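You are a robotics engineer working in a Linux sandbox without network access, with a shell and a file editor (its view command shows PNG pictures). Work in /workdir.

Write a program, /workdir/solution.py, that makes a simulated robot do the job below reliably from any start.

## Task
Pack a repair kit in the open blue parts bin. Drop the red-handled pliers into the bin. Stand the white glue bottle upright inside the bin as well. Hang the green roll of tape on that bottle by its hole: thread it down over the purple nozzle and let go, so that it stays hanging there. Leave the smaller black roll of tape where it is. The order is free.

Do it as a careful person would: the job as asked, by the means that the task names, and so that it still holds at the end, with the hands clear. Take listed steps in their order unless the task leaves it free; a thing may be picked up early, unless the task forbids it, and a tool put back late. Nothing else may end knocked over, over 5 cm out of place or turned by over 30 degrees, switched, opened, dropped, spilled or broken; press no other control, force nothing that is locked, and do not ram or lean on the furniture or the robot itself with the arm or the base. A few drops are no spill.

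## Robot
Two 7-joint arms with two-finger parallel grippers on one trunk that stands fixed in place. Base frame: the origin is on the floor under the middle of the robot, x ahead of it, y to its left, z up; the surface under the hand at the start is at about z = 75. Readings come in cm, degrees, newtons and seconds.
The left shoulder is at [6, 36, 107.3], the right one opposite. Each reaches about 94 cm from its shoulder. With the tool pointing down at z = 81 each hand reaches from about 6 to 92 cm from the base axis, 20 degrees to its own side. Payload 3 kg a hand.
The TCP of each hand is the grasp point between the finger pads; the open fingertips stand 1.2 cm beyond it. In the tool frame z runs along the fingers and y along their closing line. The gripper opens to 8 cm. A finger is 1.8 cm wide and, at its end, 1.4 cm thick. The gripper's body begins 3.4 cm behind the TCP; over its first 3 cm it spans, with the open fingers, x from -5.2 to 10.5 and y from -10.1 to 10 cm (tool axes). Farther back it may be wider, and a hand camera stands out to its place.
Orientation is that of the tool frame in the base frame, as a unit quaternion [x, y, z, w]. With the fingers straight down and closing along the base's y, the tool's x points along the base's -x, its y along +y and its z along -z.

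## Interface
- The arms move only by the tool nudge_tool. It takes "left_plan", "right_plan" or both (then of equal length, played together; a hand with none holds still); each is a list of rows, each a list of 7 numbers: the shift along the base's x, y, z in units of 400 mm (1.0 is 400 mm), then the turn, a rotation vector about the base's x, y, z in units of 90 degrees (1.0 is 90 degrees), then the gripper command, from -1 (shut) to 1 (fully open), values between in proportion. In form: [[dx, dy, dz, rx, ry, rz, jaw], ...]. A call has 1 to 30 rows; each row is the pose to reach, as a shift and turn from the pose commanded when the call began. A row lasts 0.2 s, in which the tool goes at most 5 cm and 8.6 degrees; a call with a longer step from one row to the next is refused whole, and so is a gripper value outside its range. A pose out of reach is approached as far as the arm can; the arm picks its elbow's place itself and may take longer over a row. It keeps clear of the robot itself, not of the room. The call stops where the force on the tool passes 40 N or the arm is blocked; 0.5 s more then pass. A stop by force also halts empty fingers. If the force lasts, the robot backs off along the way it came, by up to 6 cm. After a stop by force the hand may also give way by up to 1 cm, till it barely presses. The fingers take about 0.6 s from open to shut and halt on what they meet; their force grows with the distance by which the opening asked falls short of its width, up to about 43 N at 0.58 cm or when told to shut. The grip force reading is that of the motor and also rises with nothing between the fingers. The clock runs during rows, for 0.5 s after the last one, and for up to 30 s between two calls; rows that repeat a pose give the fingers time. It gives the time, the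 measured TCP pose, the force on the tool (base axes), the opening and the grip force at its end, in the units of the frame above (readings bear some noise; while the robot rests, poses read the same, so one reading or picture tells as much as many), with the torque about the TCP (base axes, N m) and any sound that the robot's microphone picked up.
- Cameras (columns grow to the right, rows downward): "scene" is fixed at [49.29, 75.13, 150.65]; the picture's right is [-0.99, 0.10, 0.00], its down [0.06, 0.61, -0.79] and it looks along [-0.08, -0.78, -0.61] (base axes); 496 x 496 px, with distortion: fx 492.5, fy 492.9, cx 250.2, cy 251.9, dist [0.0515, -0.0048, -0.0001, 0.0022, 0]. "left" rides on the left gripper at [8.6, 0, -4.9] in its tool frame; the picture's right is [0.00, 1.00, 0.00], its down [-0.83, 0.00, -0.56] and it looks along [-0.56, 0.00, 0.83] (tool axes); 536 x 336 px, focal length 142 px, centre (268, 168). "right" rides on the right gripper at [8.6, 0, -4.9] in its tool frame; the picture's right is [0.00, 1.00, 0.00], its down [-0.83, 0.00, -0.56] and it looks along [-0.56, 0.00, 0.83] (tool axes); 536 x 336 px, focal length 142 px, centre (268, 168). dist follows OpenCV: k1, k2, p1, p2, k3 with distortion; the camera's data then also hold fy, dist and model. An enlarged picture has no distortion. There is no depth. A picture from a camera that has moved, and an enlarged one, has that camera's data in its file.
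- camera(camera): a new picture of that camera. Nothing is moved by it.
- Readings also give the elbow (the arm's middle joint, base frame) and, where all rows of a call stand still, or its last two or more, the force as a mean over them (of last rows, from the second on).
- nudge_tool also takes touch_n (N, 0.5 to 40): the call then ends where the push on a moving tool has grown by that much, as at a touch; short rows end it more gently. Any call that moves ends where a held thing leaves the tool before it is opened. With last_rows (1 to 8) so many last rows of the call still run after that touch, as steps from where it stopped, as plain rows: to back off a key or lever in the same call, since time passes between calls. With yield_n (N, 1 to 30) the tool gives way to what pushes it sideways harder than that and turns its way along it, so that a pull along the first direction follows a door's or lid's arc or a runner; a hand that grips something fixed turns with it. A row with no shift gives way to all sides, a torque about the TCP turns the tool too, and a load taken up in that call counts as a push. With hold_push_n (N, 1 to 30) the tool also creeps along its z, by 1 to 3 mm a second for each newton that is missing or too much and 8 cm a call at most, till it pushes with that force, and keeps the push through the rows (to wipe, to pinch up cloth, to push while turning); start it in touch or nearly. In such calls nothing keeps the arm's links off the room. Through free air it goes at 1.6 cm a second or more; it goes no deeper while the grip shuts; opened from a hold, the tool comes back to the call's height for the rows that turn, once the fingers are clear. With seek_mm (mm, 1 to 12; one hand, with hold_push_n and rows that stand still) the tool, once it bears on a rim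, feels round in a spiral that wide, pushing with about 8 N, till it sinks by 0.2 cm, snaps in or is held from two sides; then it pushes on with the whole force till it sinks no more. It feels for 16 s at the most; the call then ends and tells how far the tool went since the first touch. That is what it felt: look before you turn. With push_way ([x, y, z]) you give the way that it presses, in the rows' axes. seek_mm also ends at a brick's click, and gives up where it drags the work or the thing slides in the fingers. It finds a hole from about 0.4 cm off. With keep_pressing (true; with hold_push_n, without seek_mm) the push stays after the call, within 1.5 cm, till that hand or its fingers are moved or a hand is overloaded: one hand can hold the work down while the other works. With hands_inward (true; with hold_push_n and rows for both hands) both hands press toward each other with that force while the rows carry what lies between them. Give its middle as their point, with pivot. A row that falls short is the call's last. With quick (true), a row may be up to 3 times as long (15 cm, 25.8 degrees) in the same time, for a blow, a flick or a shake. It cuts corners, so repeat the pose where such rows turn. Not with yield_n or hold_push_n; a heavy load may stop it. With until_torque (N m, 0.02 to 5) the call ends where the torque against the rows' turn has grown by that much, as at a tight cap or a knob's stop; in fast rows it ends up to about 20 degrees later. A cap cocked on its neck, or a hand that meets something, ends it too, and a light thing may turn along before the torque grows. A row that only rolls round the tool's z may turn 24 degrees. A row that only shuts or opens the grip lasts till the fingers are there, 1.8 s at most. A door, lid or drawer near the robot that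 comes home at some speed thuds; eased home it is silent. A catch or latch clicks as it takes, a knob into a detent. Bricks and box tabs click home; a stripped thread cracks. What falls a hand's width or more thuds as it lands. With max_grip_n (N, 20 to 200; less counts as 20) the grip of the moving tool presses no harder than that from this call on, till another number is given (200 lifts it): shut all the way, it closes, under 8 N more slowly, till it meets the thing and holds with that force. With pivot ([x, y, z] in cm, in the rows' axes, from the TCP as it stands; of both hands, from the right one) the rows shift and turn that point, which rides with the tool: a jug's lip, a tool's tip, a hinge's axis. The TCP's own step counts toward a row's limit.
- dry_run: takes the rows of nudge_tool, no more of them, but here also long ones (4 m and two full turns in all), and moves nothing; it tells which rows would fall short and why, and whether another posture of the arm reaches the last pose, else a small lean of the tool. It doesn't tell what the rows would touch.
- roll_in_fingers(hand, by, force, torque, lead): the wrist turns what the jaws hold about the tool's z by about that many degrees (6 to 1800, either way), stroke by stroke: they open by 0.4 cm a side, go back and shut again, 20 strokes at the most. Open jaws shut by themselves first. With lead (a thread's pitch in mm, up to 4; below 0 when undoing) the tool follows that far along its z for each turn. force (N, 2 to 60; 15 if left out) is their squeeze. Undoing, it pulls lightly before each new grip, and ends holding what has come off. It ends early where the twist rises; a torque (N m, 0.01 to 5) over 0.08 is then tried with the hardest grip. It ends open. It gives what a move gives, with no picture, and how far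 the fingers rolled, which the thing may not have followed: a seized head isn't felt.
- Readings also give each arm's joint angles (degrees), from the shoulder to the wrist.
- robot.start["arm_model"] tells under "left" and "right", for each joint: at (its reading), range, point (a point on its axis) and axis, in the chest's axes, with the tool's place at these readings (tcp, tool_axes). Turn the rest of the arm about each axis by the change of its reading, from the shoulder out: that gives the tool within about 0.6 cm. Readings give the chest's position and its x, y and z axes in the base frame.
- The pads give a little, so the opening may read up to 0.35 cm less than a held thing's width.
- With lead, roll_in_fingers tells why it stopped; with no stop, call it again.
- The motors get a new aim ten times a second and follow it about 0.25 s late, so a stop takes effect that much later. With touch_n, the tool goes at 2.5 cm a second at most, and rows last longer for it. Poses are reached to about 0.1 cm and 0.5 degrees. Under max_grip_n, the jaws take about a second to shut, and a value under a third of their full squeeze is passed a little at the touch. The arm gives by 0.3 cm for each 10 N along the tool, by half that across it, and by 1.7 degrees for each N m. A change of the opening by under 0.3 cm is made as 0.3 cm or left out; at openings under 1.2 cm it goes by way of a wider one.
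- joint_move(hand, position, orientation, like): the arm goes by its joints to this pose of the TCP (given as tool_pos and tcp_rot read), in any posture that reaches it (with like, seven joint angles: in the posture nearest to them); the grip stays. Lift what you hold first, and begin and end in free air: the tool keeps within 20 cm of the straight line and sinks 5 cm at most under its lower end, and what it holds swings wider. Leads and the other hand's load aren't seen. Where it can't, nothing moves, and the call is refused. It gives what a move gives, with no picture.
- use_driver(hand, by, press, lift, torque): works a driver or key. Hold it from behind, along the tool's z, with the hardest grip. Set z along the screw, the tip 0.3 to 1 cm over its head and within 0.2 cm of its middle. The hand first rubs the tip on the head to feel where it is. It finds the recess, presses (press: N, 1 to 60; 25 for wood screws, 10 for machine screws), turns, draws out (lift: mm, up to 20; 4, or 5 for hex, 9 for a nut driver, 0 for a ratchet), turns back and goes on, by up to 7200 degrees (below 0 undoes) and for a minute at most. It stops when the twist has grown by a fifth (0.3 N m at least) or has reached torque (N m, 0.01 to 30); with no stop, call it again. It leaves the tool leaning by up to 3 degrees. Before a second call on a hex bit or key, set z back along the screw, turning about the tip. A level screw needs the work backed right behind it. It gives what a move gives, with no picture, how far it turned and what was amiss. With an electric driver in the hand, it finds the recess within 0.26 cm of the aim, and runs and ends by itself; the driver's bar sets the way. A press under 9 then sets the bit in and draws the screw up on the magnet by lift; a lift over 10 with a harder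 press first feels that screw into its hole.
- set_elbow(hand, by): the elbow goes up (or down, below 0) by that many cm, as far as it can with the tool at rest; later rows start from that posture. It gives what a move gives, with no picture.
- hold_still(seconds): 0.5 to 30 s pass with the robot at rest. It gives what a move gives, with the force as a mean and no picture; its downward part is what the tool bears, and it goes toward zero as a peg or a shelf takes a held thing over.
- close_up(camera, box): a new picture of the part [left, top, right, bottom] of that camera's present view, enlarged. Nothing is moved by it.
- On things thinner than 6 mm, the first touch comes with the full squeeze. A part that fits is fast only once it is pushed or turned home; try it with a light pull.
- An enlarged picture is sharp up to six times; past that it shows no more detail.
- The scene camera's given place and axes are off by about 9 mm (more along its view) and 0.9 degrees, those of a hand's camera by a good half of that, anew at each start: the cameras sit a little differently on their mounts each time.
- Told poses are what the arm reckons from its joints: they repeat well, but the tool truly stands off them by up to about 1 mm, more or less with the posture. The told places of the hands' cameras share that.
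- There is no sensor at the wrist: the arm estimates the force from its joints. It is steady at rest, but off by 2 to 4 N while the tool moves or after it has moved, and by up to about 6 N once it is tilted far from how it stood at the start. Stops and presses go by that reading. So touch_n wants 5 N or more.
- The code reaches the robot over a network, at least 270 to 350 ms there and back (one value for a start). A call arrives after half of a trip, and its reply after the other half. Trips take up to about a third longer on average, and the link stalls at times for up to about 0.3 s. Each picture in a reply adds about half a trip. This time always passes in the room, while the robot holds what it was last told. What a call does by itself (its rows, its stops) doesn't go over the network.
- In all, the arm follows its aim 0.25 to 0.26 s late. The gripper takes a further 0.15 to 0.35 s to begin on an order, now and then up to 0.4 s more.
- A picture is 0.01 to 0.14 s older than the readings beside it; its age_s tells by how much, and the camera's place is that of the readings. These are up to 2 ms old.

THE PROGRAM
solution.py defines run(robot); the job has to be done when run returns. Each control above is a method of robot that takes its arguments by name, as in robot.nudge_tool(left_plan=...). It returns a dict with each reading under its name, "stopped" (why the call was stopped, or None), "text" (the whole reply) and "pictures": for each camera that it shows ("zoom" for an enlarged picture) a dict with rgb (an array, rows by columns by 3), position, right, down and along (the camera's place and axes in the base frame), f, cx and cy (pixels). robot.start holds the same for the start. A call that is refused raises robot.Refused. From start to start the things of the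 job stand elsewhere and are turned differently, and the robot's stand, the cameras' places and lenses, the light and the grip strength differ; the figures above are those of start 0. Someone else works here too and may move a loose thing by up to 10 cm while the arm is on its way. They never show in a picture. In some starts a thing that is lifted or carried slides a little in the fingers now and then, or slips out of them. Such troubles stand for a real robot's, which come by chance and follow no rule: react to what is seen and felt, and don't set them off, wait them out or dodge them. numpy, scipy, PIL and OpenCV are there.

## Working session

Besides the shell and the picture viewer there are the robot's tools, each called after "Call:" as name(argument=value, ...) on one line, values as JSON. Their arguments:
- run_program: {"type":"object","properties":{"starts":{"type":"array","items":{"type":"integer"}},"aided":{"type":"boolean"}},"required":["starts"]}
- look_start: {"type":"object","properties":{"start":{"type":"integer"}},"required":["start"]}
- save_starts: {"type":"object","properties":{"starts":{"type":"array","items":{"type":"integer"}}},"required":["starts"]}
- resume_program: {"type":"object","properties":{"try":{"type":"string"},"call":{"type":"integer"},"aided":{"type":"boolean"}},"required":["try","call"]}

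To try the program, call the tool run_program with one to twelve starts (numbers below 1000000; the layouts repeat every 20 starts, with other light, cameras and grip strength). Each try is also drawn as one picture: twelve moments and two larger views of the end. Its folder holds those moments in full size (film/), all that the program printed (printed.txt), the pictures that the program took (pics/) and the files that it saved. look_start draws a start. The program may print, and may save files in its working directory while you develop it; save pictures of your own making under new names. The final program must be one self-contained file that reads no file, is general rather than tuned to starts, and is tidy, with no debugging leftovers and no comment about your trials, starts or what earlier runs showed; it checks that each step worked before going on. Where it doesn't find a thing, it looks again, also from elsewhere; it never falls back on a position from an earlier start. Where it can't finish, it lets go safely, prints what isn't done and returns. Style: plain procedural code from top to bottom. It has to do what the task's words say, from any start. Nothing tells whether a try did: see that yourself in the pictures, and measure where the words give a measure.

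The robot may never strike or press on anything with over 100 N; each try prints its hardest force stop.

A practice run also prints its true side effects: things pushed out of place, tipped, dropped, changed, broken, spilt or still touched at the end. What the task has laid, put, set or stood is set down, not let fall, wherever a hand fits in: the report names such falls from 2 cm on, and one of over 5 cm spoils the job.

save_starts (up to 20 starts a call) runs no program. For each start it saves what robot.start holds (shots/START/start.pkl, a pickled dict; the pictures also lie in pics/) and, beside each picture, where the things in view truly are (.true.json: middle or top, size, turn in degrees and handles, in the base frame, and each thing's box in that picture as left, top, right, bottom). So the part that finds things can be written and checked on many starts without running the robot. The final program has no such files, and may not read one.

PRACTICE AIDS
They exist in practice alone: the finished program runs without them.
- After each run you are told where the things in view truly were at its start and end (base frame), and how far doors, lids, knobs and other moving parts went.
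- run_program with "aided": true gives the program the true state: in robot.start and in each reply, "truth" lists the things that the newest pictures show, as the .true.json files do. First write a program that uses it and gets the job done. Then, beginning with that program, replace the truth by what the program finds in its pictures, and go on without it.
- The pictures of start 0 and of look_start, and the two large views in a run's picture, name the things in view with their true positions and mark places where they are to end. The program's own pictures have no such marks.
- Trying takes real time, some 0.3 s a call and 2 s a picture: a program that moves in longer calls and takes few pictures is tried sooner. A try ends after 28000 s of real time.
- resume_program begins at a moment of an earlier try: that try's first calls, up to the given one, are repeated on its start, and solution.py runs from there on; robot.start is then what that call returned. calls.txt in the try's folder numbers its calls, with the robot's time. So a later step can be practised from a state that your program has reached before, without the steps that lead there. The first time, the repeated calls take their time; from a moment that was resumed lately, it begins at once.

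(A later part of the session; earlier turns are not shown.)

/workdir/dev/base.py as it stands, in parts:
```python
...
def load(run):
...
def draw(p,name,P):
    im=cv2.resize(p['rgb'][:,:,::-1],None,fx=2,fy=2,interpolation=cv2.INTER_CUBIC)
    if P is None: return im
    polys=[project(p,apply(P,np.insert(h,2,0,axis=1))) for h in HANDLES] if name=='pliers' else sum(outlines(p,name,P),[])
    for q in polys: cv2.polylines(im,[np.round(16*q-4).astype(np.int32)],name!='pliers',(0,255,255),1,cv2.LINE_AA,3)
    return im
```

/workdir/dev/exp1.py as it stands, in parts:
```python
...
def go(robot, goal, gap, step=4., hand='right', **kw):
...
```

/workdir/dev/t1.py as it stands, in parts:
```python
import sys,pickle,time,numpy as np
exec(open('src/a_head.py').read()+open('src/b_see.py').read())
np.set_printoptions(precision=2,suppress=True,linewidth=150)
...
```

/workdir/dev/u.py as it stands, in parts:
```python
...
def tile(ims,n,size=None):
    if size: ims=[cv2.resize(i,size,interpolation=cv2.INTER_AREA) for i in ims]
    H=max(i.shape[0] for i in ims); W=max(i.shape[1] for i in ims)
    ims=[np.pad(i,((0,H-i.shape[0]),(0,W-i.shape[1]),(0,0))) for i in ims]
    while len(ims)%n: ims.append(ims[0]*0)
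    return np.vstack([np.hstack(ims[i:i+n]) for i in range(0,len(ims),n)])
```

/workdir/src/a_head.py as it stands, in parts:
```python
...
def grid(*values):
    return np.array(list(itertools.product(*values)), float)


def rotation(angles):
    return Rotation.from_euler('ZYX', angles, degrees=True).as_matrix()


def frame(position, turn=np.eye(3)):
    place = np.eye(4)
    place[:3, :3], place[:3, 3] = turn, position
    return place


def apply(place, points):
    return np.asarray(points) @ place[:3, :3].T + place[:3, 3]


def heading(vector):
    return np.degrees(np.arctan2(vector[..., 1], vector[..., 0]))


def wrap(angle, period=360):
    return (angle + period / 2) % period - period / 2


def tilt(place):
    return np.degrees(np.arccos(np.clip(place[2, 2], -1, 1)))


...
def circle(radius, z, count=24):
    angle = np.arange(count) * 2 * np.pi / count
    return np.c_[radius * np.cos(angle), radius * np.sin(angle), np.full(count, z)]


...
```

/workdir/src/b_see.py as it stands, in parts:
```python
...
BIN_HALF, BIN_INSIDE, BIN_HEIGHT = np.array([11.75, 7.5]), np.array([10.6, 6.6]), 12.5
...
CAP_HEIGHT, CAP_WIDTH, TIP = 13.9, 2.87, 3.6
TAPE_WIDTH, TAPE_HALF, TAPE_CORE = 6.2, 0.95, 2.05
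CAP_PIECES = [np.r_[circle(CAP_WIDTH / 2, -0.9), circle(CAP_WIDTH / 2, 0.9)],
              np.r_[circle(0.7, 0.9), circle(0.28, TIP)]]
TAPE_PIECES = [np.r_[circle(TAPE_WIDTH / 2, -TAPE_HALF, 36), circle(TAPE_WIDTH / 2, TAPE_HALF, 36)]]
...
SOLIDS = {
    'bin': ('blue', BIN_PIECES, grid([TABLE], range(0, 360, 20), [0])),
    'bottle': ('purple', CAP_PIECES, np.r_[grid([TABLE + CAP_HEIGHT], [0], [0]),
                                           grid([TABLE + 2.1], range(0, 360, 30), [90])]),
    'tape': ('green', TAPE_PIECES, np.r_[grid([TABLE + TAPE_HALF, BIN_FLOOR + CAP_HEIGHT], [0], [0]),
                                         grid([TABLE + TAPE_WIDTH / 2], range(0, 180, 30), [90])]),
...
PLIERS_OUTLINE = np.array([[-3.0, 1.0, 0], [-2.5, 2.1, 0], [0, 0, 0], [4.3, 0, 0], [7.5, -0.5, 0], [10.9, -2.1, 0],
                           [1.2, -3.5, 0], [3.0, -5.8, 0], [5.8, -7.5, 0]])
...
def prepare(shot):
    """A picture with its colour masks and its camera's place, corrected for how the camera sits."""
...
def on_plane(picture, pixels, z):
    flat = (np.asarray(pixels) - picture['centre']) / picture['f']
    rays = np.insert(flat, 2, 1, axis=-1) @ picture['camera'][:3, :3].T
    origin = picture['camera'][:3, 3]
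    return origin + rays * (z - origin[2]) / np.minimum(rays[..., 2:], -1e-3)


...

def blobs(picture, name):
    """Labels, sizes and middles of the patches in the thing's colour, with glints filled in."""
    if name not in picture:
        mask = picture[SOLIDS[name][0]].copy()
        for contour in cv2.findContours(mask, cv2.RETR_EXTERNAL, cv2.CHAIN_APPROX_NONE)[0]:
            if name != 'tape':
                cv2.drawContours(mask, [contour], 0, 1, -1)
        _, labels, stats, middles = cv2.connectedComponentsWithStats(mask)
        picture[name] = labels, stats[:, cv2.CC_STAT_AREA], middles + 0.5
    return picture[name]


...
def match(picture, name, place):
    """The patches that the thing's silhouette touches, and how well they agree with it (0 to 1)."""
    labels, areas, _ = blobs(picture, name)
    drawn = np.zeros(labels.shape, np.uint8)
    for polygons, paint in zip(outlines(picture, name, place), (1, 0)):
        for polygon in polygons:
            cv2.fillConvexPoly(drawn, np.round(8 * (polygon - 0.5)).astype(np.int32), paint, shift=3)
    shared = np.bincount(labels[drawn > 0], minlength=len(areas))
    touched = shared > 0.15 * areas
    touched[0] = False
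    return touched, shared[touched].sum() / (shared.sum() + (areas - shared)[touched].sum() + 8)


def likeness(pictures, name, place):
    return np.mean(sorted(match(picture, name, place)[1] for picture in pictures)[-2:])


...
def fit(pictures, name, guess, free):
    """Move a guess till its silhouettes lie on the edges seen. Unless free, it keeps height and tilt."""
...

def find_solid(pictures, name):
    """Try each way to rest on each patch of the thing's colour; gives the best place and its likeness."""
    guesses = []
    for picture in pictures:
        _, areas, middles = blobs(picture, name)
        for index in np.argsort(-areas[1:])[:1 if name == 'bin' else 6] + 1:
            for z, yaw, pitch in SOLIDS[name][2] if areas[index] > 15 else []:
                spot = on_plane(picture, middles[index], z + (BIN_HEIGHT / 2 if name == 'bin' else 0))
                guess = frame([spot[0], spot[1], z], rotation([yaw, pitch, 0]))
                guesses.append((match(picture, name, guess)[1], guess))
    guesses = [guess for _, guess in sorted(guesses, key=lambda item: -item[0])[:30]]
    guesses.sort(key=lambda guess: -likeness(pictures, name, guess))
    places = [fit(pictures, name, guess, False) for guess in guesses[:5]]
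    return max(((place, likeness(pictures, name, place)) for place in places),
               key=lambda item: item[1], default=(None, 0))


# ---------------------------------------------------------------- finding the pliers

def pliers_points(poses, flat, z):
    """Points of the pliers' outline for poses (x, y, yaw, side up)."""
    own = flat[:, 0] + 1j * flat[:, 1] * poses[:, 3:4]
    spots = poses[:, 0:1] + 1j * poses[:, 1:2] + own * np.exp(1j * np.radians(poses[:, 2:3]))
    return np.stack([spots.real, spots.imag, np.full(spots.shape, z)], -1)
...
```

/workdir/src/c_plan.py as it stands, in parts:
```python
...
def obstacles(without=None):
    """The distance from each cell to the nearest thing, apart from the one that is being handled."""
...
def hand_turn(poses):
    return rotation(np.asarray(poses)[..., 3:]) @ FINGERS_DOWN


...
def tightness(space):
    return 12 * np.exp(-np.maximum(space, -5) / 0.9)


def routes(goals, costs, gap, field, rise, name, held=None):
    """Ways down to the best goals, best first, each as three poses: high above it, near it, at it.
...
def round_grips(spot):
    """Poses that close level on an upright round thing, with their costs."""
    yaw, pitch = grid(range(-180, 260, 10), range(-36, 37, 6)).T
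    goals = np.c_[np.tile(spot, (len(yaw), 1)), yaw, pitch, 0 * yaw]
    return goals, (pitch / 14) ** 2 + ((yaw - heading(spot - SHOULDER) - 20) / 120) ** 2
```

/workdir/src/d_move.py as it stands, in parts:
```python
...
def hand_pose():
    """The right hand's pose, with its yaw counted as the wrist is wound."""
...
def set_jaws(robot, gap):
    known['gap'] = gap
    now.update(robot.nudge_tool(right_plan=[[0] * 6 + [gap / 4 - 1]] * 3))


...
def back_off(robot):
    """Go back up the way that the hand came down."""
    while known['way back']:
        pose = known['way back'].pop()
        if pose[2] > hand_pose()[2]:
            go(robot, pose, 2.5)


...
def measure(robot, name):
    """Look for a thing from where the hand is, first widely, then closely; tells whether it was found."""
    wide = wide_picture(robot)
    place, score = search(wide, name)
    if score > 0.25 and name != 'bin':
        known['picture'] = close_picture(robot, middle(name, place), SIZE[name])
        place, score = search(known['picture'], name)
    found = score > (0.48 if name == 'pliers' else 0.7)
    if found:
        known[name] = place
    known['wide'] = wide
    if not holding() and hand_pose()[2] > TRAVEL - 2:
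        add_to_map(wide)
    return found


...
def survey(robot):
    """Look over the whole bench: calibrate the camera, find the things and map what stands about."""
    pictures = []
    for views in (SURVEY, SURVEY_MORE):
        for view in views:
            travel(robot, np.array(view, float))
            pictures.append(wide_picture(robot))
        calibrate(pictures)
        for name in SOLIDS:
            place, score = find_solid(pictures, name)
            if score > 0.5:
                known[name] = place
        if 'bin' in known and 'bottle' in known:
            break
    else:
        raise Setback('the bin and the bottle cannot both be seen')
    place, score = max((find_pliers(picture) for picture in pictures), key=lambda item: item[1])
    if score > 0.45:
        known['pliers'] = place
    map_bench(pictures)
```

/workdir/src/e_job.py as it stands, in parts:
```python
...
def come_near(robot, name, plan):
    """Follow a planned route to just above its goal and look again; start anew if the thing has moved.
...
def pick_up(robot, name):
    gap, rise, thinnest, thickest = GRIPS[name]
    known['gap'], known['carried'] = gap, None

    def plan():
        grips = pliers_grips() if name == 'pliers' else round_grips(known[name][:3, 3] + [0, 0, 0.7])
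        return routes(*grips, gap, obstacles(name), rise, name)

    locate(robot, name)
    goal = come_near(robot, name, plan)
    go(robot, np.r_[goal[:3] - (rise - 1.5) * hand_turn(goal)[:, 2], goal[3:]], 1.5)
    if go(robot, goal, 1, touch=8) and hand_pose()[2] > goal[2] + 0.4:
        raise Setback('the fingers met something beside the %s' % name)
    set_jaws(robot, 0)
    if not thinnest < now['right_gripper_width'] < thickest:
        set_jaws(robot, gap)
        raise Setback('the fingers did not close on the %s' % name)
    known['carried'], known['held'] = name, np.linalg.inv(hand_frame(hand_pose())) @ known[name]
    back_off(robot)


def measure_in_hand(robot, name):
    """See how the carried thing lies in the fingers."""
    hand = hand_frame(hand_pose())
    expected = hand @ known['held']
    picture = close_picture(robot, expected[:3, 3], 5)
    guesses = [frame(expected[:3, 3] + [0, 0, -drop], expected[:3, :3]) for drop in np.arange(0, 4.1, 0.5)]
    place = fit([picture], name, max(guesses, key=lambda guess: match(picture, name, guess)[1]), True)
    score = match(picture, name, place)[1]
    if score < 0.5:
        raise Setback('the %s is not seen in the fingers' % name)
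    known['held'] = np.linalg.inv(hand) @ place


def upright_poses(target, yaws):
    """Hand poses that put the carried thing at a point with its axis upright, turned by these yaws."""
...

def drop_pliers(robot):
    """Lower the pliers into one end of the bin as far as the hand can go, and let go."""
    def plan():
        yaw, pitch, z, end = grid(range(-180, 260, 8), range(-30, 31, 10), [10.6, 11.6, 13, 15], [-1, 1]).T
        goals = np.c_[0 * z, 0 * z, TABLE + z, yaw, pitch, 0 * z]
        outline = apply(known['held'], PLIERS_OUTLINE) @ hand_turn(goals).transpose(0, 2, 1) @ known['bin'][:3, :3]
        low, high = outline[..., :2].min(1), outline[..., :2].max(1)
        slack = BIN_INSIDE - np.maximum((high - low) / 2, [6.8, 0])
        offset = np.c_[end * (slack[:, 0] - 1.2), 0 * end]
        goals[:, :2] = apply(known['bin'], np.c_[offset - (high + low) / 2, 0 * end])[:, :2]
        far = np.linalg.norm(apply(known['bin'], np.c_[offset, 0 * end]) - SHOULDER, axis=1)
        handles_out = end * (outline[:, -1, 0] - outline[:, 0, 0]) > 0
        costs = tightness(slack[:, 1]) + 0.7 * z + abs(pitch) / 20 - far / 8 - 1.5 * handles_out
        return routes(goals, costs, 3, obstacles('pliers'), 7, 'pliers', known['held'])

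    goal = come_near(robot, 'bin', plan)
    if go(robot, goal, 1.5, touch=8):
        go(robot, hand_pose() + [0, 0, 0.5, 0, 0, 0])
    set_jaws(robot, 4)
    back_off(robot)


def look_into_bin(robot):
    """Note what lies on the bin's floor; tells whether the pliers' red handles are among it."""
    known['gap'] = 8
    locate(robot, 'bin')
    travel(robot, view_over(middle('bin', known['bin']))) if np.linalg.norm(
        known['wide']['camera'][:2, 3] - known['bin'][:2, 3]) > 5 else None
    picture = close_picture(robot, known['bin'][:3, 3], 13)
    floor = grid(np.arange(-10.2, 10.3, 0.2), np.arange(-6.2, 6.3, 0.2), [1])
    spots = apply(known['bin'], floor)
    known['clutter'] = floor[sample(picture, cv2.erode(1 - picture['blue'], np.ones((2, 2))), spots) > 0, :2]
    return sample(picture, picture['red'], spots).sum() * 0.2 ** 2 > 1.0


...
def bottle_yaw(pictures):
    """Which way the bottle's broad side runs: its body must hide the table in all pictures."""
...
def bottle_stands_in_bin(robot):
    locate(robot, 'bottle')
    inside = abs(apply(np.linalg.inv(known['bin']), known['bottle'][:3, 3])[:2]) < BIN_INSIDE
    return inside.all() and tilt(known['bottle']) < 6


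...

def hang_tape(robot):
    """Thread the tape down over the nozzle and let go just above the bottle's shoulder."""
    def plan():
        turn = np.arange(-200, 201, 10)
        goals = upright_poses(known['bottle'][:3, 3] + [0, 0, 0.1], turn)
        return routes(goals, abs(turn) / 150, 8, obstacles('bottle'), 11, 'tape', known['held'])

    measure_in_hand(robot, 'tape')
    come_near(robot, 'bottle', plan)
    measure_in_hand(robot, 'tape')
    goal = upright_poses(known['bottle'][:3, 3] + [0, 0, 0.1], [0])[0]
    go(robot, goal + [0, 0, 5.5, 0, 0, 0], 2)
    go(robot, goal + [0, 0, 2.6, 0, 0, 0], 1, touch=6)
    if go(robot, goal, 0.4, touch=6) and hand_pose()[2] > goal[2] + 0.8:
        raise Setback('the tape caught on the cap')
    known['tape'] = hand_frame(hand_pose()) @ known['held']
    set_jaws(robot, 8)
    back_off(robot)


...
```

View /tmp/a.png

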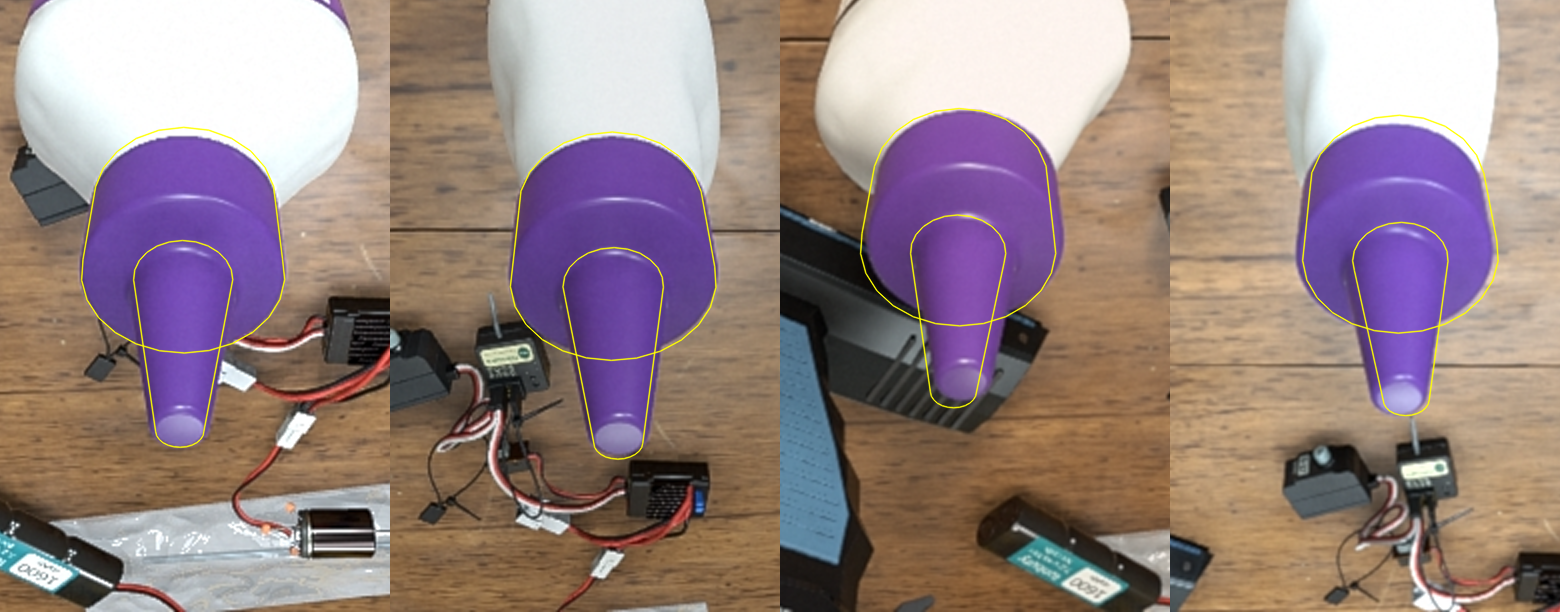

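```bash
cd /workdir; python3 - <<'E'
s=open('src/b_see.py').read()
s=s.replace("""CAP_PIECES = [np.r_[circle(CAP_WIDTH / 2, -0.9), circle(CAP_WIDTH / 2, 0.9)],
              np.r_[circle(0.7, 0.9), circle(0.28, TIP)]]""","""CAP_PIECES = [np.r_[circle(CAP_WIDTH / 2, -0.78), circle(CAP_WIDTH / 2, 0.75)],
              np.r_[circle(0.7, 0.75), circle(0.34, TIP - 0.05)]]""")
s=s.replace("grid([TABLE + TAPE_HALF, BIN_FLOOR + CAP_HEIGHT], [0], [0])","grid([TABLE + TAPE_HALF, TABLE + CAP_HEIGHT - 0.9], [0], [0])")
s=s.replace("""                guess = frame([spot[0], spot[1], z], rotation([yaw, pitch, 0]))
""","""                if name != 'bin' and in_bin(spot):
                    z += BIN_FLOOR - TABLE
                guess = frame([spot[0], spot[1], z], rotation([yaw, pitch, 0]))
""")
s=s.replace('''def blobs(picture, name):''','''def in_bin(point):
    return 'bin' in known and (abs(apply(np.linalg.inv(known['bin']), point)[:2]) < BIN_INSIDE).all()


def blobs(picture, name):''')
open('src/b_see.py','w').write(s)
s=open('src/e_job.py').read()
s=s.replace("""    guesses = [frame(expected[:3, 3] + [0, 0, -drop], expected[:3, :3]) for drop in np.arange(0, 4.1, 0.5)]
    place = fit([picture], name, max(guesses, key=lambda guess: match(picture, name, guess)[1]), True)
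""","""    guesses = [frame([0, 0, -slide]) @ expected for slide in np.arange(0, 4.1, 0.2)]
    place = max(guesses, key=lambda guess: match(picture, name, guess)[1])
    if name == 'tape':
        place = fit([picture], name, place, True)
""")
s=s.replace("round_grips(known[name][:3, 3] + [0, 0, 0.7])","round_grips(known[name][:3, 3] + [0, 0, 0.6])")
s=s.replace("""    inside = abs(apply(np.linalg.inv(known['bin']), known['bottle'][:3, 3])[:2]) < BIN_INSIDE
    return inside.all() and tilt(known['bottle']) < 6""","""    return in_bin(known['bottle'][:3, 3]) and tilt(known['bottle']) < 6""")
s=s.replace("""        goals = upright_poses(known['bottle'][:3, 3] + [0, 0, 0.1], turn)
""","""        goals = threaded(turn)
""")
s=s.replace("""    goal = upright_poses(known['bottle'][:3, 3] + [0, 0, 0.1], [0])[0]
""","""    goal = threaded([0])[0]
""")
s=s.replace('''def hang_tape(robot):''','''def threaded(yaws):
    """Hand poses with the tape round the cap, as low as the nozzle's tip lets the palm come."""
    poses = upright_poses(known['bottle'][:3, 3] - [0, 0, 0.5], yaws)
    poses[:, 2] = np.maximum(poses[:, 2], known['bottle'][2, 3] + TIP - 3.05)
    return poses


def hang_tape(robot):''')
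s=s.replace("""    known['carried'], known['held'] = name,""","""    if name == 'bottle':
        known[name][:3, :3] = rotation([bottle_yaw(known['views']), 0, 0])
    known['carried'], known['held'] = name,""")
open('src/e_job.py','w').write(s)
s=open('src/d_move.py').read()
s=s.replace("""    known['wide'] = wide
""","""    known['wide'] = wide
    known['views'].append(wide)
""").replace("    pictures = []\n    for views","    pictures = known['views'] = []\n    for views")
open('src/d_move.py','w').write(s)
E
cat > dev/wrap.py <<'E'


# ---- development wrapper ----
import pickle as _pickle, sys as _sys
_run = run
class _Log:
    def __init__(self, robot):
        self.r = robot; self.start = robot.start; self.Refused = robot.Refused; self.log = [('start', {}, robot.start)]
    def __getattr__(self, name):
        def call(**kw):
            f = _sys._getframe(1); who = []
            while f and f.f_code.co_name != 'run': who.append(f.f_code.co_name); f = f.f_back
            r = getattr(self.r, name)(**kw)
            self.log.append((name, kw, dict(r, who=[w for w in who[::-1] if w[0] != '<'], known={k: np.array(known[k]) for k in ('bin', 'bottle', 'tape', 'pliers', 'held', 'mount') if k in known})))
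            return r
        return call
def print(*a, _p=print):
    _p('#%d' % len(_w.log), *[str(x)[:110] for x in a]); _w.log[-1][2].setdefault('printed', []).append(' '.join(map(str, a)))
def run(robot):
    global _w
    _w = _Log(robot)
    try:
        _run(_w)
    finally:
        _pickle.dump(_w.log, open('log.pkl', 'wb'))
E
cat > dev/mk.sh <<'E'
#!/bin/bash
cd /workdir; cat src/[a-z]_*.py > solution.py; [ "$1" = final ] || cat dev/wrap.py >> solution.py; python3 -m py_compile solution.py && wc -l solution.py
E
chmod +x dev/mk.sh; dev/mk.sh
cat > dev/sh.py <<'E'
import sys,glob,pickle,numpy as np
from scipy.spatial.transform import Rotation as Rot
np.set_printoptions(precision=1,suppress=True,linewidth=170)
run=glob.glob(f'/workdir/runs/{sys.argv[1]}')[0]; a=int(sys.argv[2]) if len(sys.argv)>2 else 0; b=int(sys.argv[3]) if len(sys.argv)>3 else 9999
L=pickle.load(open(run+'/log.pkl','rb')); last={}; K={}
N={'pliers':'pliers','glue bottle':'bottle','insulating tape':'tape','parts bin':'bin'}
for i,(n,kw,r) in enumerate(L):
    s=''
    for k,v in (r.get('known') or {}).items():
        if k!='mount' and (k not in K or abs(K[k]-v).max()>1e-6): s+=' %s=%s'%(k,np.round(v[:3,3],2).tolist())+('t%.0f'%np.degrees(np.arccos(min(1,v[2,2]))) if k!='held' else '')
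        K[k]=v
    if n=='nudge_tool':
        e=Rot.from_matrix(Rot.from_quat(r['right_tcp_rot']).as_matrix()@np.diag([-1,1,-1.])).as_euler('ZYX',degrees=True)
        s=' t%.0f %s %s w%.2f Fz%.0f'%(r['time_s'],np.array(r['right_tool_pos']),e.round().astype(int),r['right_gripper_width'],r['right_force'][2])+s
    if n=='dry_run' and 'right hand would fall short' in r: s+=' SHORT '+str(r['right hand would fall short'])[:120]
    if r.get('stopped'): s+=' STOP '+r['stopped'][-60:]
    if 'heard' in r.get('text',''): s+=' '+[l for l in r['text'].split('\n') if 'heard' in l][0][:30]
    for t in r.get('truth') or []:
        if t['name'] in N and 'centre' in t:
            c=np.array(t['centre']+[t['tilt']/5])
            if t['name'] in last and np.linalg.norm(c-last[t['name']])>.3 and n!='nudge_tool': s+=' T:%s%s y%d t%d'%(N[t['name']],c[:3],t['yaw'],t['tilt'])
            if n!='nudge_tool': last[t['name']]=c
    if r.get('printed'): s+=' PRINT '+str(r['printed'])[:100]
    if a<=i<=b and s: print(i,n[:3],'/'.join(w[:6] for w in r.get('who',[])[:3]),s)
E
```

```text
938 solution.py
```

Call:
run_program(starts=[0], aided=true)

```text
start 0: the program ran to its end; ended at 428 s after 251 calls; force stops 0; side effects: glue is still touched; picture: runs/006_start0/film.png
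truly, at the start (base frame, cm): pliers middle [79.9, -31.6, 75.6], turned -90.0 degrees; parts bin top [41.7, 14.8, 75.4], turned 174.0 degrees; glue bottle middle [53.0, -16.9, 83.7], turned -92.0 degrees; insulating tape middle [38.4, -25.8, 75.9], turned -34.0 degrees; steering wheel middle [69.6, -32.5, 90.2], turned to -0.0 degrees (shut 0.0, open 35.0); throttle trigger middle [66.9, -30.6, 87.1], turned to 0.0 degrees (shut 0.0, open 22.0); transmitter middle [65.5, -33.0, 84.6], turned -121.0 degrees; parts bin middle [41.7, 14.8, 81.2], turned 174.0 degrees; insulating tape roll middle [40.5, -33.0, 77.1], turned -90.0 degrees; bind loop middle [62.6, -16.2, 78.3]; steering servo middle [60.3, -20.5, 75.7], turned -68.0 degrees; servo lead middle [62.7, -18.4, 76.1]
truly, at the end (base frame, cm): pliers middle [40.3, 15.7, 76.0], turned -1.0 degrees; parts bin top [41.7, 14.8, 75.4], turned 173.0 degrees; glue bottle middle [45.8, 20.1, 99.3], turned -72.0 degrees; insulating tape middle [38.4, -25.8, 75.9], turned -34.0 degrees; parts bin middle [41.7, 14.8, 81.2], turned 173.0 degrees; pliers handle middle [43.7, 14.0, 76.0], turned to -0.0 degrees (shut 0.0, open 19.0); green pack lead middle [58.4, 22.5, 75.3]; green label pack middle [58.5, 13.0, 75.8], turned -90.0 degrees; green pack plug middle [58.8, 28.0, 75.3], turned 4.0 degrees; gold pack lead middle [63.9, 22.5, 75.3]; gold label pack middle [64.0, 13.0, 75.8], turned -90.0 degrees; gold pack plug middle [64.3, 28.0, 75.3], turned 4.0 degrees; load test key middle [75.7, 17.5, 77.8], slid to -0.0 (shut 0.0, open 0.2); charger start key middle [76.9, 32.3, 80.0], slid to -0.0 (shut 0.0, open 0.2); charge current dial middle [76.9, 36.8, 80.6], turned to -0.0 degrees (shut -60.0, open 60.0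); pack checker middle [78.0, 17.5, 76.5], turned -90.0 degrees
truly, parts that move: steering wheel turns from 0 (shut) to 35 (open) degrees: -0 at the start, -0 to -0 on the way, -0 at the end; throttle trigger turns from 0 (shut) to 22 (open) degrees: 0 at the start, 0 to 0 on the way, 0 at the end; card flap turns from -15 (shut) to 120 (open) degrees: -0 at the start, -0 to -0 on the way, -0 at the end; top amber parts case right latch turns from 0 (shut) to 90 (open) degrees: -0 at the start, -0 to -0 on the way, -0 at the end; middle amber parts case right latch turns from 0 (shut) to 90 (open) degrees: -0 at the start, -0 to -0 on the way, -0 at the end; top amber parts case lid turns from 0 (shut) to 115 (open) degrees: -0 at the start, -0 to -0 on the way, -0 at the end; upper clear parts case right latch turns from 0 (shut) to 90 (open) degrees: -0 at the start, -0 to -0 on the way, -0 at the end; bottom amber parts case right latch turns from 0 (shut) to 90 (open) degrees: -0 at the start, -0 to -0 on the way, -0 at the end
#68 pliers: the bin does not stay in place
#100 pliers: the bin does not stay in place
#154 bottle: the bin does not stay in place
#185 bottle: the bin does not stay in place
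#216 bottle: the bin does not stay in place
#248 bottle: the bin does not stay in place
#248 Not done: the bottle does not stand in the bin
#249 tape: the tape is not seen in the fingers
#250 tape: the tape is not seen in the fingers
#251 tape: the tape is not seen in the fingers
#252 tape: the tape is not seen in the fingers
#252 Not done: the tape does not hang on the bottle
```

```bash
cd /workdir; python3 dev/sh.py 006_start0 14 52 | cut -c1-200; python3 dev/sh.py 006_start0 98 135 | cut -c1-200
```

```text
14 nud pick_u/locate/travel  t33 [ 80.8 -41.5 105. ] [-80   0   0] w2.58 Fz1 bin=[41.75, 15.44, 75.0]t0 bottle=[52.92, -16.83, 88.9]t0 tape=[38.34, -25.84, 75.95]t0 pliers=[75.9, -30.98, 75.6]t0
17 dry pick_u/come_n/reacha  pliers=[75.7, -31.1, 75.6]t0
18 nud pick_u/come_n/travel  t37 [ 82.2 -35.8 105. ] [-68   0   0] w2.58 Fz0
19 nud pick_u/come_n/go  t40 [ 78.9 -37.5  80.1] [-67  28   0] w2.58 Fz-0
20 cam pick_u/come_n/measur  T:pliers[ 81.4 -36.6  75.6] y-131 t0
22 nud pick_u/come_n/back_o  t45 [ 82.2 -35.8 105. ] [-67   0   0] w2.58 Fz-0
23 nud pick_u/come_n/locate  t46 [ 80.7 -41.4 105. ] [-80   0   0] w2.58 Fz1
26 dry pick_u/come_n/reacha  pliers=[78.79, -33.49, 75.6]t0
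27 nud pick_u/come_n/travel  t51 [ 77.4 -39.9 104.9] [-87  21   0] w2.58 Fz-0
28 nud pick_u/come_n/go  t54 [ 77.5 -41.3  80.3] [-87  21   0] w2.58 Fz0
31 nud pick_u/go  t57 [ 77.7 -41.1  78.9] [-85  21   0] w2.58 Fz1 pliers=[78.68, -33.7, 75.6]t0
32 nud pick_u/go  t59 [ 77.6 -40.2  76.5] [-85  21   0] w2.58 Fz0
33 nud pick_u/set_ja  t61 [ 77.5 -40.1  76.5] [-85  21   0] w0.95 Fz1
34 nud pick_u/back_o/go  t63 [ 77.5 -41.4  80.2] [-87  21   0] w0.95 Fz-1 held=[5.58, 1.64, 3.14]
35 nud pick_u/back_o/go  t66 [ 77.5 -39.9 105. ] [-87  21   0] w0.95 Fz-2
36 dry drop_p/come_n/reacha  T:pliers[ 81.4 -36.5 104.1] y-134 t0
37 nud drop_p/come_n/travel  t71 [ 60.3  -9.9 105. ] [-15  10   0] w0.95 Fz1
38 nud drop_p/come_n/travel  t75 [ 44.4  17.9 105. ] [52  0  0] w0.95 Fz0
39 nud drop_p/come_n/go  t77 [44.4 17.9 97. ] [52  0  0] w0.95 Fz2
40 cam drop_p/come_n/measur  T:pliers[39.4 18.4 95. ] y4 t21
41 nud drop_p/come_n/back_o  t80 [ 44.4  17.9 105.1] [52  0  0] w0.95 Fz-1 bin=[41.41, 12.03, 75.0]t0
42 nud drop_p/come_n/locate  t82 [ 47.   18.7 104.9] [50  0  0] w0.95 Fz-0
43 cam drop_p/come_n/locate  T:pliers[ 42.1  19.4 102.8] y1 t21
44 dry drop_p/come_n/reacha  bin=[41.75, 14.85, 75.0]t0
45 nud drop_p/come_n/travel  t85 [ 44.3  17.4 105.1] [52  0  0] w0.95 Fz-1
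46 nud drop_p/come_n/go  t87 [44.4 17.2 97. ] [52  0  0] w0.95 Fz0
47 cam drop_p/come_n/measur  T:pliers[39.5 17.8 95. ] y3 t21
48 nud drop_p/come_n/back_o  t89 [44.4 17.4 97. ] [52  0  0] w0.95 Fz-0 bin=[41.17, 10.05, 75.0]t0
49 nud drop_p/come_n/back_o  t91 [ 44.4  17.3 105. ] [52  0  0] w0.95 Fz-1
50 nud drop_p/come_n/locate  t93 [ 46.7  16.6 105. ] [50  0  0] w0.95 Fz-1
51 cam drop_p/come_n/locate  T:pliers[ 41.8  17.4 103. ] y1 t22
52 dry drop_p/come_n/reacha  bin=[41.53, 12.81, 75.0]t0
98 nud drop_p/come_n/locate  t172 [ 46.9  17.9 105.1] [50  0  0] w0.95 Fz-1
99 cam drop_p/come_n/locate  T:pliers[ 42.   18.6 103. ] y1 t21 PRINT ['pliers: the bin does not stay in place']
100 dry drop_p/come_n/reacha  bin=[41.49, 12.5, 75.0]t0
101 nud drop_p/come_n/travel  t175 [ 44.1  14.9 105. ] [52  0  0] w0.95 Fz-0
102 nud drop_p/come_n/go  t177 [44.2 14.9 97. ] [52  0  0] w0.95 Fz-1
103 cam drop_p/come_n/measur  T:pliers[39.3 15.5 94.9] y3 t22
104 nud drop_p/go  t182 [44.2 15.  90. ] [52  0  0] w0.95 Fz-0 bin=[41.47, 12.52, 75.0]t0
105 nud drop_p/set_ja  t184 [44.2 15.  90. ] [52  0  0] w3.95 Fz0 heard: thud
106 nud drop_p/back_o/go  t186 [44.2 14.9 97. ] [52  0  0] w3.95 Fz0
107 nud drop_p/back_o/go  t188 [ 44.1  15.  105. ] [52  0  0] w3.95 Fz0
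108 nud look_i/locate/travel  t189 [ 47.   19.2 104.9] [50  0  0] w7.94 Fz1
109 cam look_i/locate/measur  T:pliers[40.3 15.7 76. ] y-1 t0
110 clo look_i/close_  bin=[41.74, 14.85, 75.0]t0
111 nud pick_u/locate/travel  t194 [ 58.5 -10.3 105. ] [50  0  0] w7.94 Fz0
114 dry pick_u/come_n/reacha  bottle=[52.98, -16.93, 88.9]t0
115 nud pick_u/come_n/travel  t198 [ 53. -17. 105.] [40  0  0] w7.94 Fz1
116 nud pick_u/come_n/go  t200 [ 53.  -16.9  95.5] [40  0  0] w7.94 Fz1
119 nud pick_u/go  t202 [ 53.  -16.9  94. ] [40  0  0] w7.94 Fz0 bottle=[53.03, -16.84, 88.9]t0
120 nud pick_u/go  t205 [ 53.1 -16.8  89.5] [40  0  0] w7.94 Fz1
121 nud pick_u/set_ja  t208 [ 53.1 -16.8  89.5] [40  0  0] w2.89 Fz1
122 nud pick_u/back_o/go  t209 [ 53.  -17.   95.5] [40  0  0] w2.89 Fz-3 bottle=[53.03, -16.84, 88.9]t0 held=[0.03, 0.02, 0.57]
123 nud pick_u/back_o/go  t212 [ 53.  -16.9 105. ] [40  0  0] w2.89 Fz-3
124 clo stand_/measur/close_  T:bottle[ 52.9 -17.   99.3] y-92 t0
126 nud stand_/come_n/travel  t217 [ 45.   20.6 105. ] [10  0  0] w2.89 Fz-3
127 nud stand_/come_n/go  t219 [ 45.   20.5 103.9] [10  0  0] w2.89 Fz-2
128 cam stand_/come_n/measur  T:bottle[44.9 20.5 98.2] y-122 t0
129 nud stand_/come_n/back_o  t221 [ 45.   20.5 105. ] [10  0  0] w2.89 Fz-4 bin=[41.19, 10.46, 75.0]t0
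130 nud stand_/come_n/locate  t224 [ 45.5  17.9 105.1] [60  0  0] w2.89 Fz-3
131 cam stand_/come_n/locate  T:bottle[45.4 17.8 99.3] y-72 t0
132 dry stand_/come_n/reacha  bin=[41.54, 12.72, 75.0]t0
133 nud stand_/come_n/travel  t229 [ 38.4   7.5 104.9] [0 0 0] w2.89 Fz-2
134 nud stand_/come_n/go  t231 [ 38.5   7.5 103.9] [0 0 0] w2.89 Fz-1
135 cam stand_/come_n/measur  T:bottle[38.3  7.6 98.2] y-132 t0
```

```bash
cd /workdir; python3 - <<'E'
exec(open('dev/base.py').read())
W,O=load('006_start0'); ims=[]
for i in (40,47,51,128):
    sh,S,T=O[i]; p=prepare(sh); P,q=find_solid([p],'bin'); G=frame([41.7,14.8,75],rotation([84,0,0])); print(i,P[:3,3],heading(P[:3,0]),q,match(p,'bin',G)[1],fit([p],'bin',G,False)[:3,3])
    p['rgb']=p['rgb'].copy(); p['rgb'][(p['blue']>0)&(np.indices(p['blue'].shape).sum(0)%4==0)]=(0,255,255); ims.append(draw(p,'bin',P))
cv2.imwrite('/tmp/a.png',tile(ims,2,(750,470)))
E
```

```text
40 [41.41 12.03 75.  ] 82.77370209539761 0.8513222108727727 0.8739799255025733 [41.76 14.86 75.  ]
47 [41.17 10.05 75.  ] -97.29558029236 0.8275701062924002 0.8700529582597802 [41.78 14.89 75.  ]
51 [41.53 12.81 75.  ] -96.7789903781753 0.8084646277417362 0.834084521978896 [41.78 14.84 75.  ]
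128 [41.19 10.46 75.  ] -96.63270958226609 0.8164827424278 0.8697014375230372 [41.72 14.89 75.  ]
```

View /tmp/a.png

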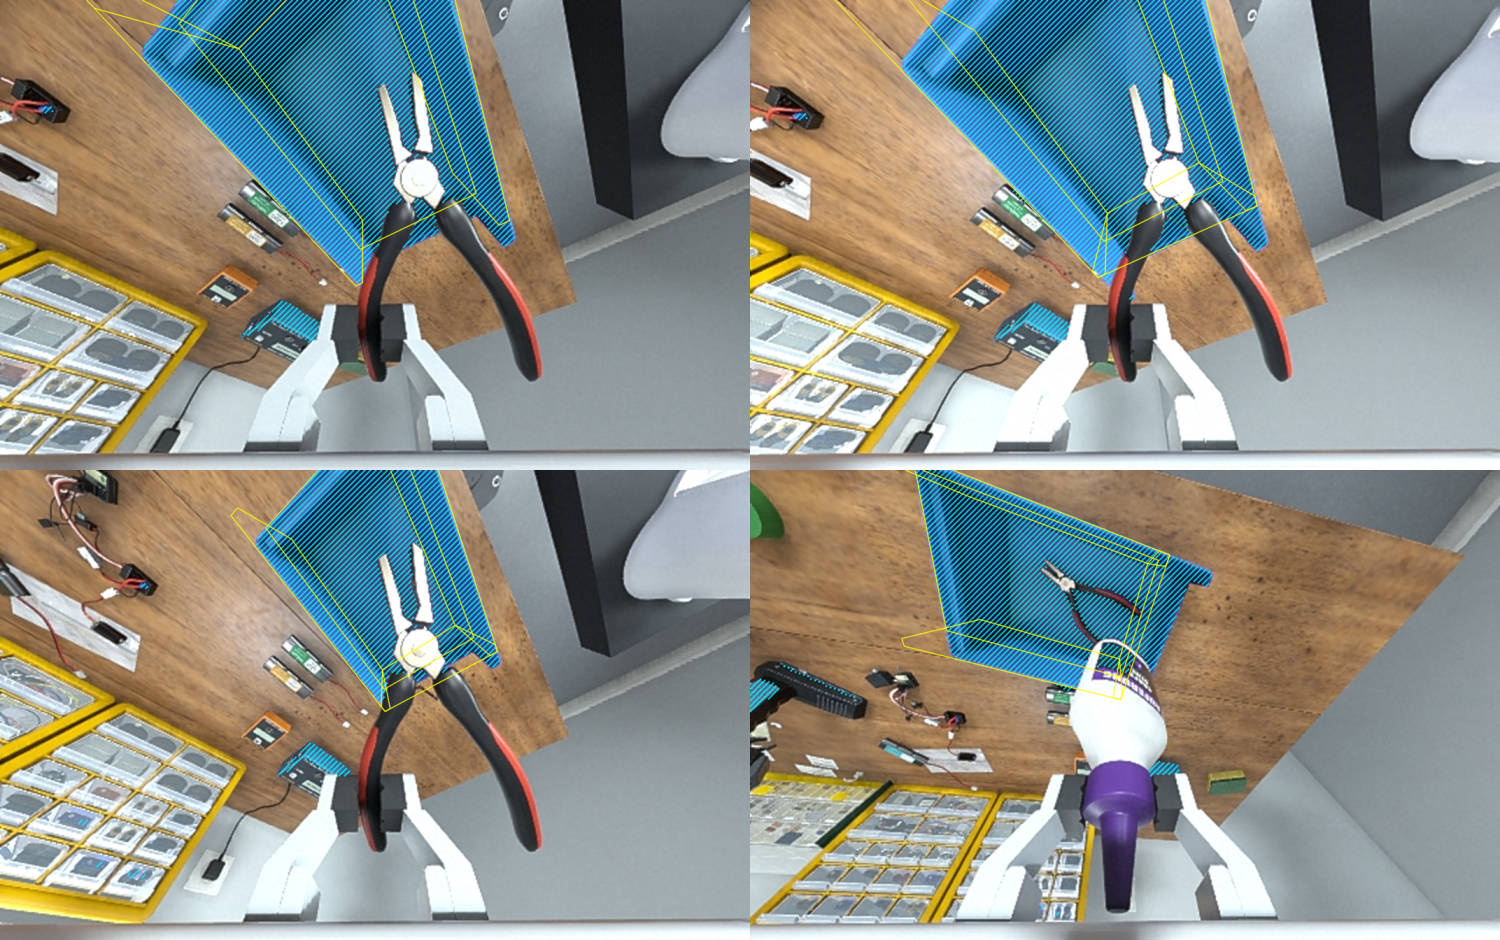

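```bash
cd /workdir; python3 - <<'E'
s=open('src/b_see.py').read()
s=s.replace("""    return touched, shared[touched].sum() / (shared.sum() + (areas - shared)[touched].sum() + 8)
""","""    if name == 'bin':
        shared[0] = 0.2 * shared[0] + 0.8 * np.count_nonzero(drawn & picture['wood'] & (labels == 0))
    return touched, shared[touched].sum() / (shared.sum() + (areas - shared)[touched].sum() + 8)
""")
a=s.index("def find_solid"); b=s.index("# ---------------------------------------------------------------- finding the pliers")
s=s[:a]+'''def find_solid(pictures, name):
    """Try each way to rest on each patch of the thing's colour; gives the best place and its likeness."""
    guesses = []
    for picture in pictures:
        _, areas, middles = blobs(picture, name)
        for index in np.argsort(-areas[1:])[:1 if name == 'bin' else 6] + 1:
            for z, yaw, pitch in SOLIDS[name][2] if areas[index] > 15 else []:
                spot = on_plane(picture, middles[index], z + (0.7 * BIN_HEIGHT if name == 'bin' else 0))
                if name != 'bin' and in_bin(spot):
                    z += BIN_FLOOR - TABLE
                guess = frame([spot[0], spot[1], z], rotation([yaw, pitch, 0]))
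                for slide in (-3, 0, 3) if name == 'bin' else (0,):
                    guesses.append((match(picture, name, guess @ frame([slide, 0, 0]))[1], guess @ frame([slide, 0, 0])))
    guesses = [guess for _, guess in sorted(guesses, key=lambda item: -item[0])[:40]]
    guesses = sorted(guesses, key=lambda guess: -likeness(pictures, name, guess))[:8 if name == 'bin' else 4]
    if name == 'bin' and name in known:
        guesses.append(known[name])
    places = [fit(pictures, name, guess, False) for guess in guesses]
    return max(((place, likeness(pictures, name, place)) for place in places),
               key=lambda item: item[1], default=(None, 0))


'''+s[b:]
open('src/b_see.py','w').write(s)
s=open('src/e_job.py').read()
a=s.index("def drop_pliers"); b=s.index("def look_into_bin")
s=s[:a]+'''def drop_pliers(robot):
    """Lower the pliers into one end of the bin as far as the hand can go, and let go."""
    def plan():
        yaw, pitch, z, end, side = grid(range(-180, 260, 8), range(-30, 31, 10), [10.6, 11.6, 13, 15], [-1, 1], [-1, 0, 1]).T
        goals = np.c_[0 * z, 0 * z, TABLE + z, yaw, pitch, 0 * z]
        outline = apply(known['held'], PLIERS_OUTLINE) @ hand_turn(goals).transpose(0, 2, 1) @ known['bin'][:3, :3]
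        low, high = outline[..., :2].min(1), outline[..., :2].max(1)
        slack = BIN_INSIDE - np.maximum((high - low) / 2, [6.8, 0])
        offset = np.c_[end * (slack[:, 0] - 1.2), 0.8 * side]
        goals[:, :2] = apply(known['bin'], np.c_[offset - (high + low) / 2, 0 * end])[:, :2]
        far = np.linalg.norm(apply(known['bin'], np.c_[offset, 0 * end]) - SHOULDER, axis=1)
        handles_out = end * (outline[:, -1, 0] - outline[:, 0, 0]) > 0
        costs = tightness(slack[:, 1] - abs(offset[:, 1])) + 2.5 * z + abs(pitch) / 20 - far / 8 - 1.5 * handles_out
        return routes(goals, costs, 2, obstacles('pliers'), 9, 'pliers', known['held'])

    goal = come_near(robot, 'bin', plan)
    if go(robot, goal, 1.5, touch=8):
        go(robot, hand_pose() + [0, 0, 0.5, 0, 0, 0])
    set_jaws(robot, 2.6)
    back_off(robot)


'''+s[b:]
open('src/e_job.py','w').write(s)
E
python3 - <<'E'
exec(open('dev/base.py').read())
W,O=load('006_start0'); t=time.time()
for i in (40,43,47,51,128,131,135,109):
    known.pop('bin',0); sh,S,T=O[i]; p=prepare(sh); P,q=find_solid([p],'bin'); G=frame([41.7,14.8,75],rotation([84,0,0])); print(i,P[:3,3],'%.0f %.2f %.2f'%(heading(P[:3,0]),q,match(p,'bin',G)[1]))
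print(time.time()-t)
E
dev/mk.sh
```

```text
40 [41.17 10.19 75.  ] -97 0.92 0.97
43 [41.75 14.85 75.  ] 83 0.97 0.97
47 [41.78 14.89 75.  ] 83 0.97 0.97
51 [41.78 14.84 75.  ] 83 0.96 0.96
128 [41.72 14.89 75.  ] 83 0.97 0.96
131 [41.8  14.85 75.  ] 83 0.98 0.98
135 [41.71 14.85 75.  ] 83 0.92 0.92
109 [41.74 14.85 75.  ] 83 0.99 0.99
1.6947696208953857
943 solution.py
```

Call:
run_program(starts=[0,1], aided=true)

```text
start 0: the program ran to its end; ended at 219 s after 131 calls; force stops 0; side effects: none; picture: runs/007_start0/film.png
truly, at the start (base frame, cm): pliers middle [79.9, -31.6, 75.6], turned -90.0 degrees; parts bin top [41.7, 14.8, 75.4], turned 174.0 degrees; glue bottle middle [53.0, -16.9, 83.7], turned -92.0 degrees; insulating tape middle [38.4, -25.8, 75.9], turned -34.0 degrees; steering wheel middle [69.6, -32.5, 90.2], turned to -0.0 degrees (shut 0.0, open 35.0); throttle trigger middle [66.9, -30.6, 87.1], turned to 0.0 degrees (shut 0.0, open 22.0); transmitter middle [65.5, -33.0, 84.6], turned -121.0 degrees; parts bin middle [41.7, 14.8, 81.2], turned 174.0 degrees; insulating tape roll middle [40.5, -33.0, 77.1], turned -90.0 degrees; bind loop middle [62.6, -16.2, 78.3]; steering servo middle [60.3, -20.5, 75.7], turned -68.0 degrees; servo lead middle [62.7, -18.4, 76.1]
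truly, at the end (base frame, cm): pliers middle [39.7, 17.7, 76.0], turned 10.0 degrees; parts bin top [41.7, 14.8, 75.4], turned 174.0 degrees; glue bottle middle [43.7, 9.5, 84.1], turned -111.0 degrees; insulating tape middle [43.7, 9.5, 88.4], turned 46.0 degrees; parts bin middle [41.7, 14.8, 81.2], turned 174.0 degrees; pliers handle middle [43.3, 16.6, 76.0], turned to -0.0 degrees (shut 0.0, open 19.0); green label pack middle [58.5, 13.0, 75.8], turned -90.0 degrees; green pack lead middle [58.4, 22.5, 75.3]; green pack plug middle [58.8, 28.0, 75.3], turned 4.0 degrees; gold label pack middle [64.0, 13.0, 75.8], turned -90.0 degrees; gold pack lead middle [63.9, 22.5, 75.3]; gold pack plug middle [64.3, 28.0, 75.3], turned 4.0 degrees
truly, parts that move: steering wheel turns from 0 (shut) to 35 (open) degrees: -0 at the start, -0 to -0 on the way, -0 at the end; throttle trigger turns from 0 (shut) to 22 (open) degrees: 0 at the start, 0 to 0 on the way, 0 at the end; card flap turns from -15 (shut) to 120 (open) degrees: -0 at the start, -0 to -0 on the way, -0 at the end; top amber parts case right latch turns from 0 (shut) to 90 (open) degrees: -0 at the start, -0 to -0 on the way, -0 at the end; middle amber parts case right latch turns from 0 (shut) to 90 (open) degrees: -0 at the start, -0 to -0 on the way, -0 at the end; upper clear parts case right latch turns from 0 (shut) to 90 (open) degrees: -0 at the start, -0 to -0 on the way, -0 at the end; top amber parts case lid turns from 0 (shut) to 115 (open) degrees: -0 at the start, -0 to -0 on the way, -0 at the end; bottom amber parts case right latch turns from 0 (shut) to 90 (open) degrees: -0 at the start, -0 to -0 on the way, -0 at the end
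#116 tape: the bottle does not stay in place

start 1: the program ran to its end; ended at 209 s after 131 calls; force stops 0; side effects: none; picture: runs/007_start1/film.png
truly, at the start (base frame, cm): pliers middle [79.9, -21.6, 75.6], turned -90.0 degrees; parts bin top [36.7, 8.6, 75.4], turned -136.0 degrees; glue bottle middle [43.4, -11.2, 83.7], turned -155.0 degrees; insulating tape middle [34.2, -29.2, 75.9], turned 67.0 degrees; steering wheel middle [69.6, -22.5, 90.2], turned to -0.0 degrees (shut 0.0, open 35.0); transmitter middle [65.5, -23.1, 84.6], turned -121.0 degrees; parts bin middle [36.7, 8.6, 81.2], turned -136.0 degrees; top amber parts case right latch middle [82.5, -55.3, 91.1], turned to -0.0 degrees (shut 0.0, open 90.0)
truly, at the end (base frame, cm): pliers middle [33.0, 9.8, 76.0], turned 52.0 degrees; parts bin top [36.7, 8.6, 75.4], turned -136.0 degrees; glue bottle middle [41.8, 6.9, 84.1], turned 136.0 degrees; insulating tape middle [41.9, 6.9, 88.4], turned 55.0 degrees; parts bin middle [36.7, 8.6, 81.2], turned -136.0 degrees; pliers handle middle [36.4, 11.4, 76.0], turned to -0.0 degrees (shut 0.0, open 19.0); bind loop middle [62.6, -6.2, 78.3]; green label pack middle [58.5, 23.0, 75.8], turned -90.0 degrees; throttle lead middle [64.7, -5.5, 77.5]; receiver middle [59.1, -6.7, 75.7], turned -78.0 degrees; speed controller middle [67.5, -0.4, 75.6], turned -93.0 degrees; gold label pack middle [64.0, 23.0, 75.8], turned -90.0 degrees; red motor wire middle [69.1, -1.0, 76.5]; servo lead middle [62.7, -8.4, 76.1]; controller power lead middle [69.5, -2.0, 76.2]; switch lead middle [67.2, -4.4, 75.5]
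truly, parts that move: steering wheel turns from 0 (shut) to 35 (open) degrees: -0 at the start, -0 to -0 on the way, -0 at the end; top amber parts case right latch turns from 0 (shut) to 90 (open) degrees: -0 at the start, -0 to -0 on the way, -0 at the end; throttle trigger turns from 0 (shut) to 22 (open) degrees: 0 at the start, 0 to 0 on the way, 0 at the end; middle amber parts case right latch turns from 0 (shut) to 90 (open) degrees: -0 at the start, -0 to -0 on the way, -0 at the end; card flap turns from -15 (shut) to 120 (open) degrees: -0 at the start, -0 to -0 on the way, -0 at the end; top amber parts case lid turns from 0 (shut) to 115 (open) degrees: -0 at the start, -0 to -0 on the way, -0 at the end; upper clear parts case left latch turns from 0 (shut) to 90 (open) degrees: -0 at the start, -0 to -0 on the way, -0 at the end; pliers handle turns from 0 (shut) to 19 (open) degrees: -0 at the start, -0 to -0 on the way, -0 at the end
#116 tape: the bottle does not stay in place
```

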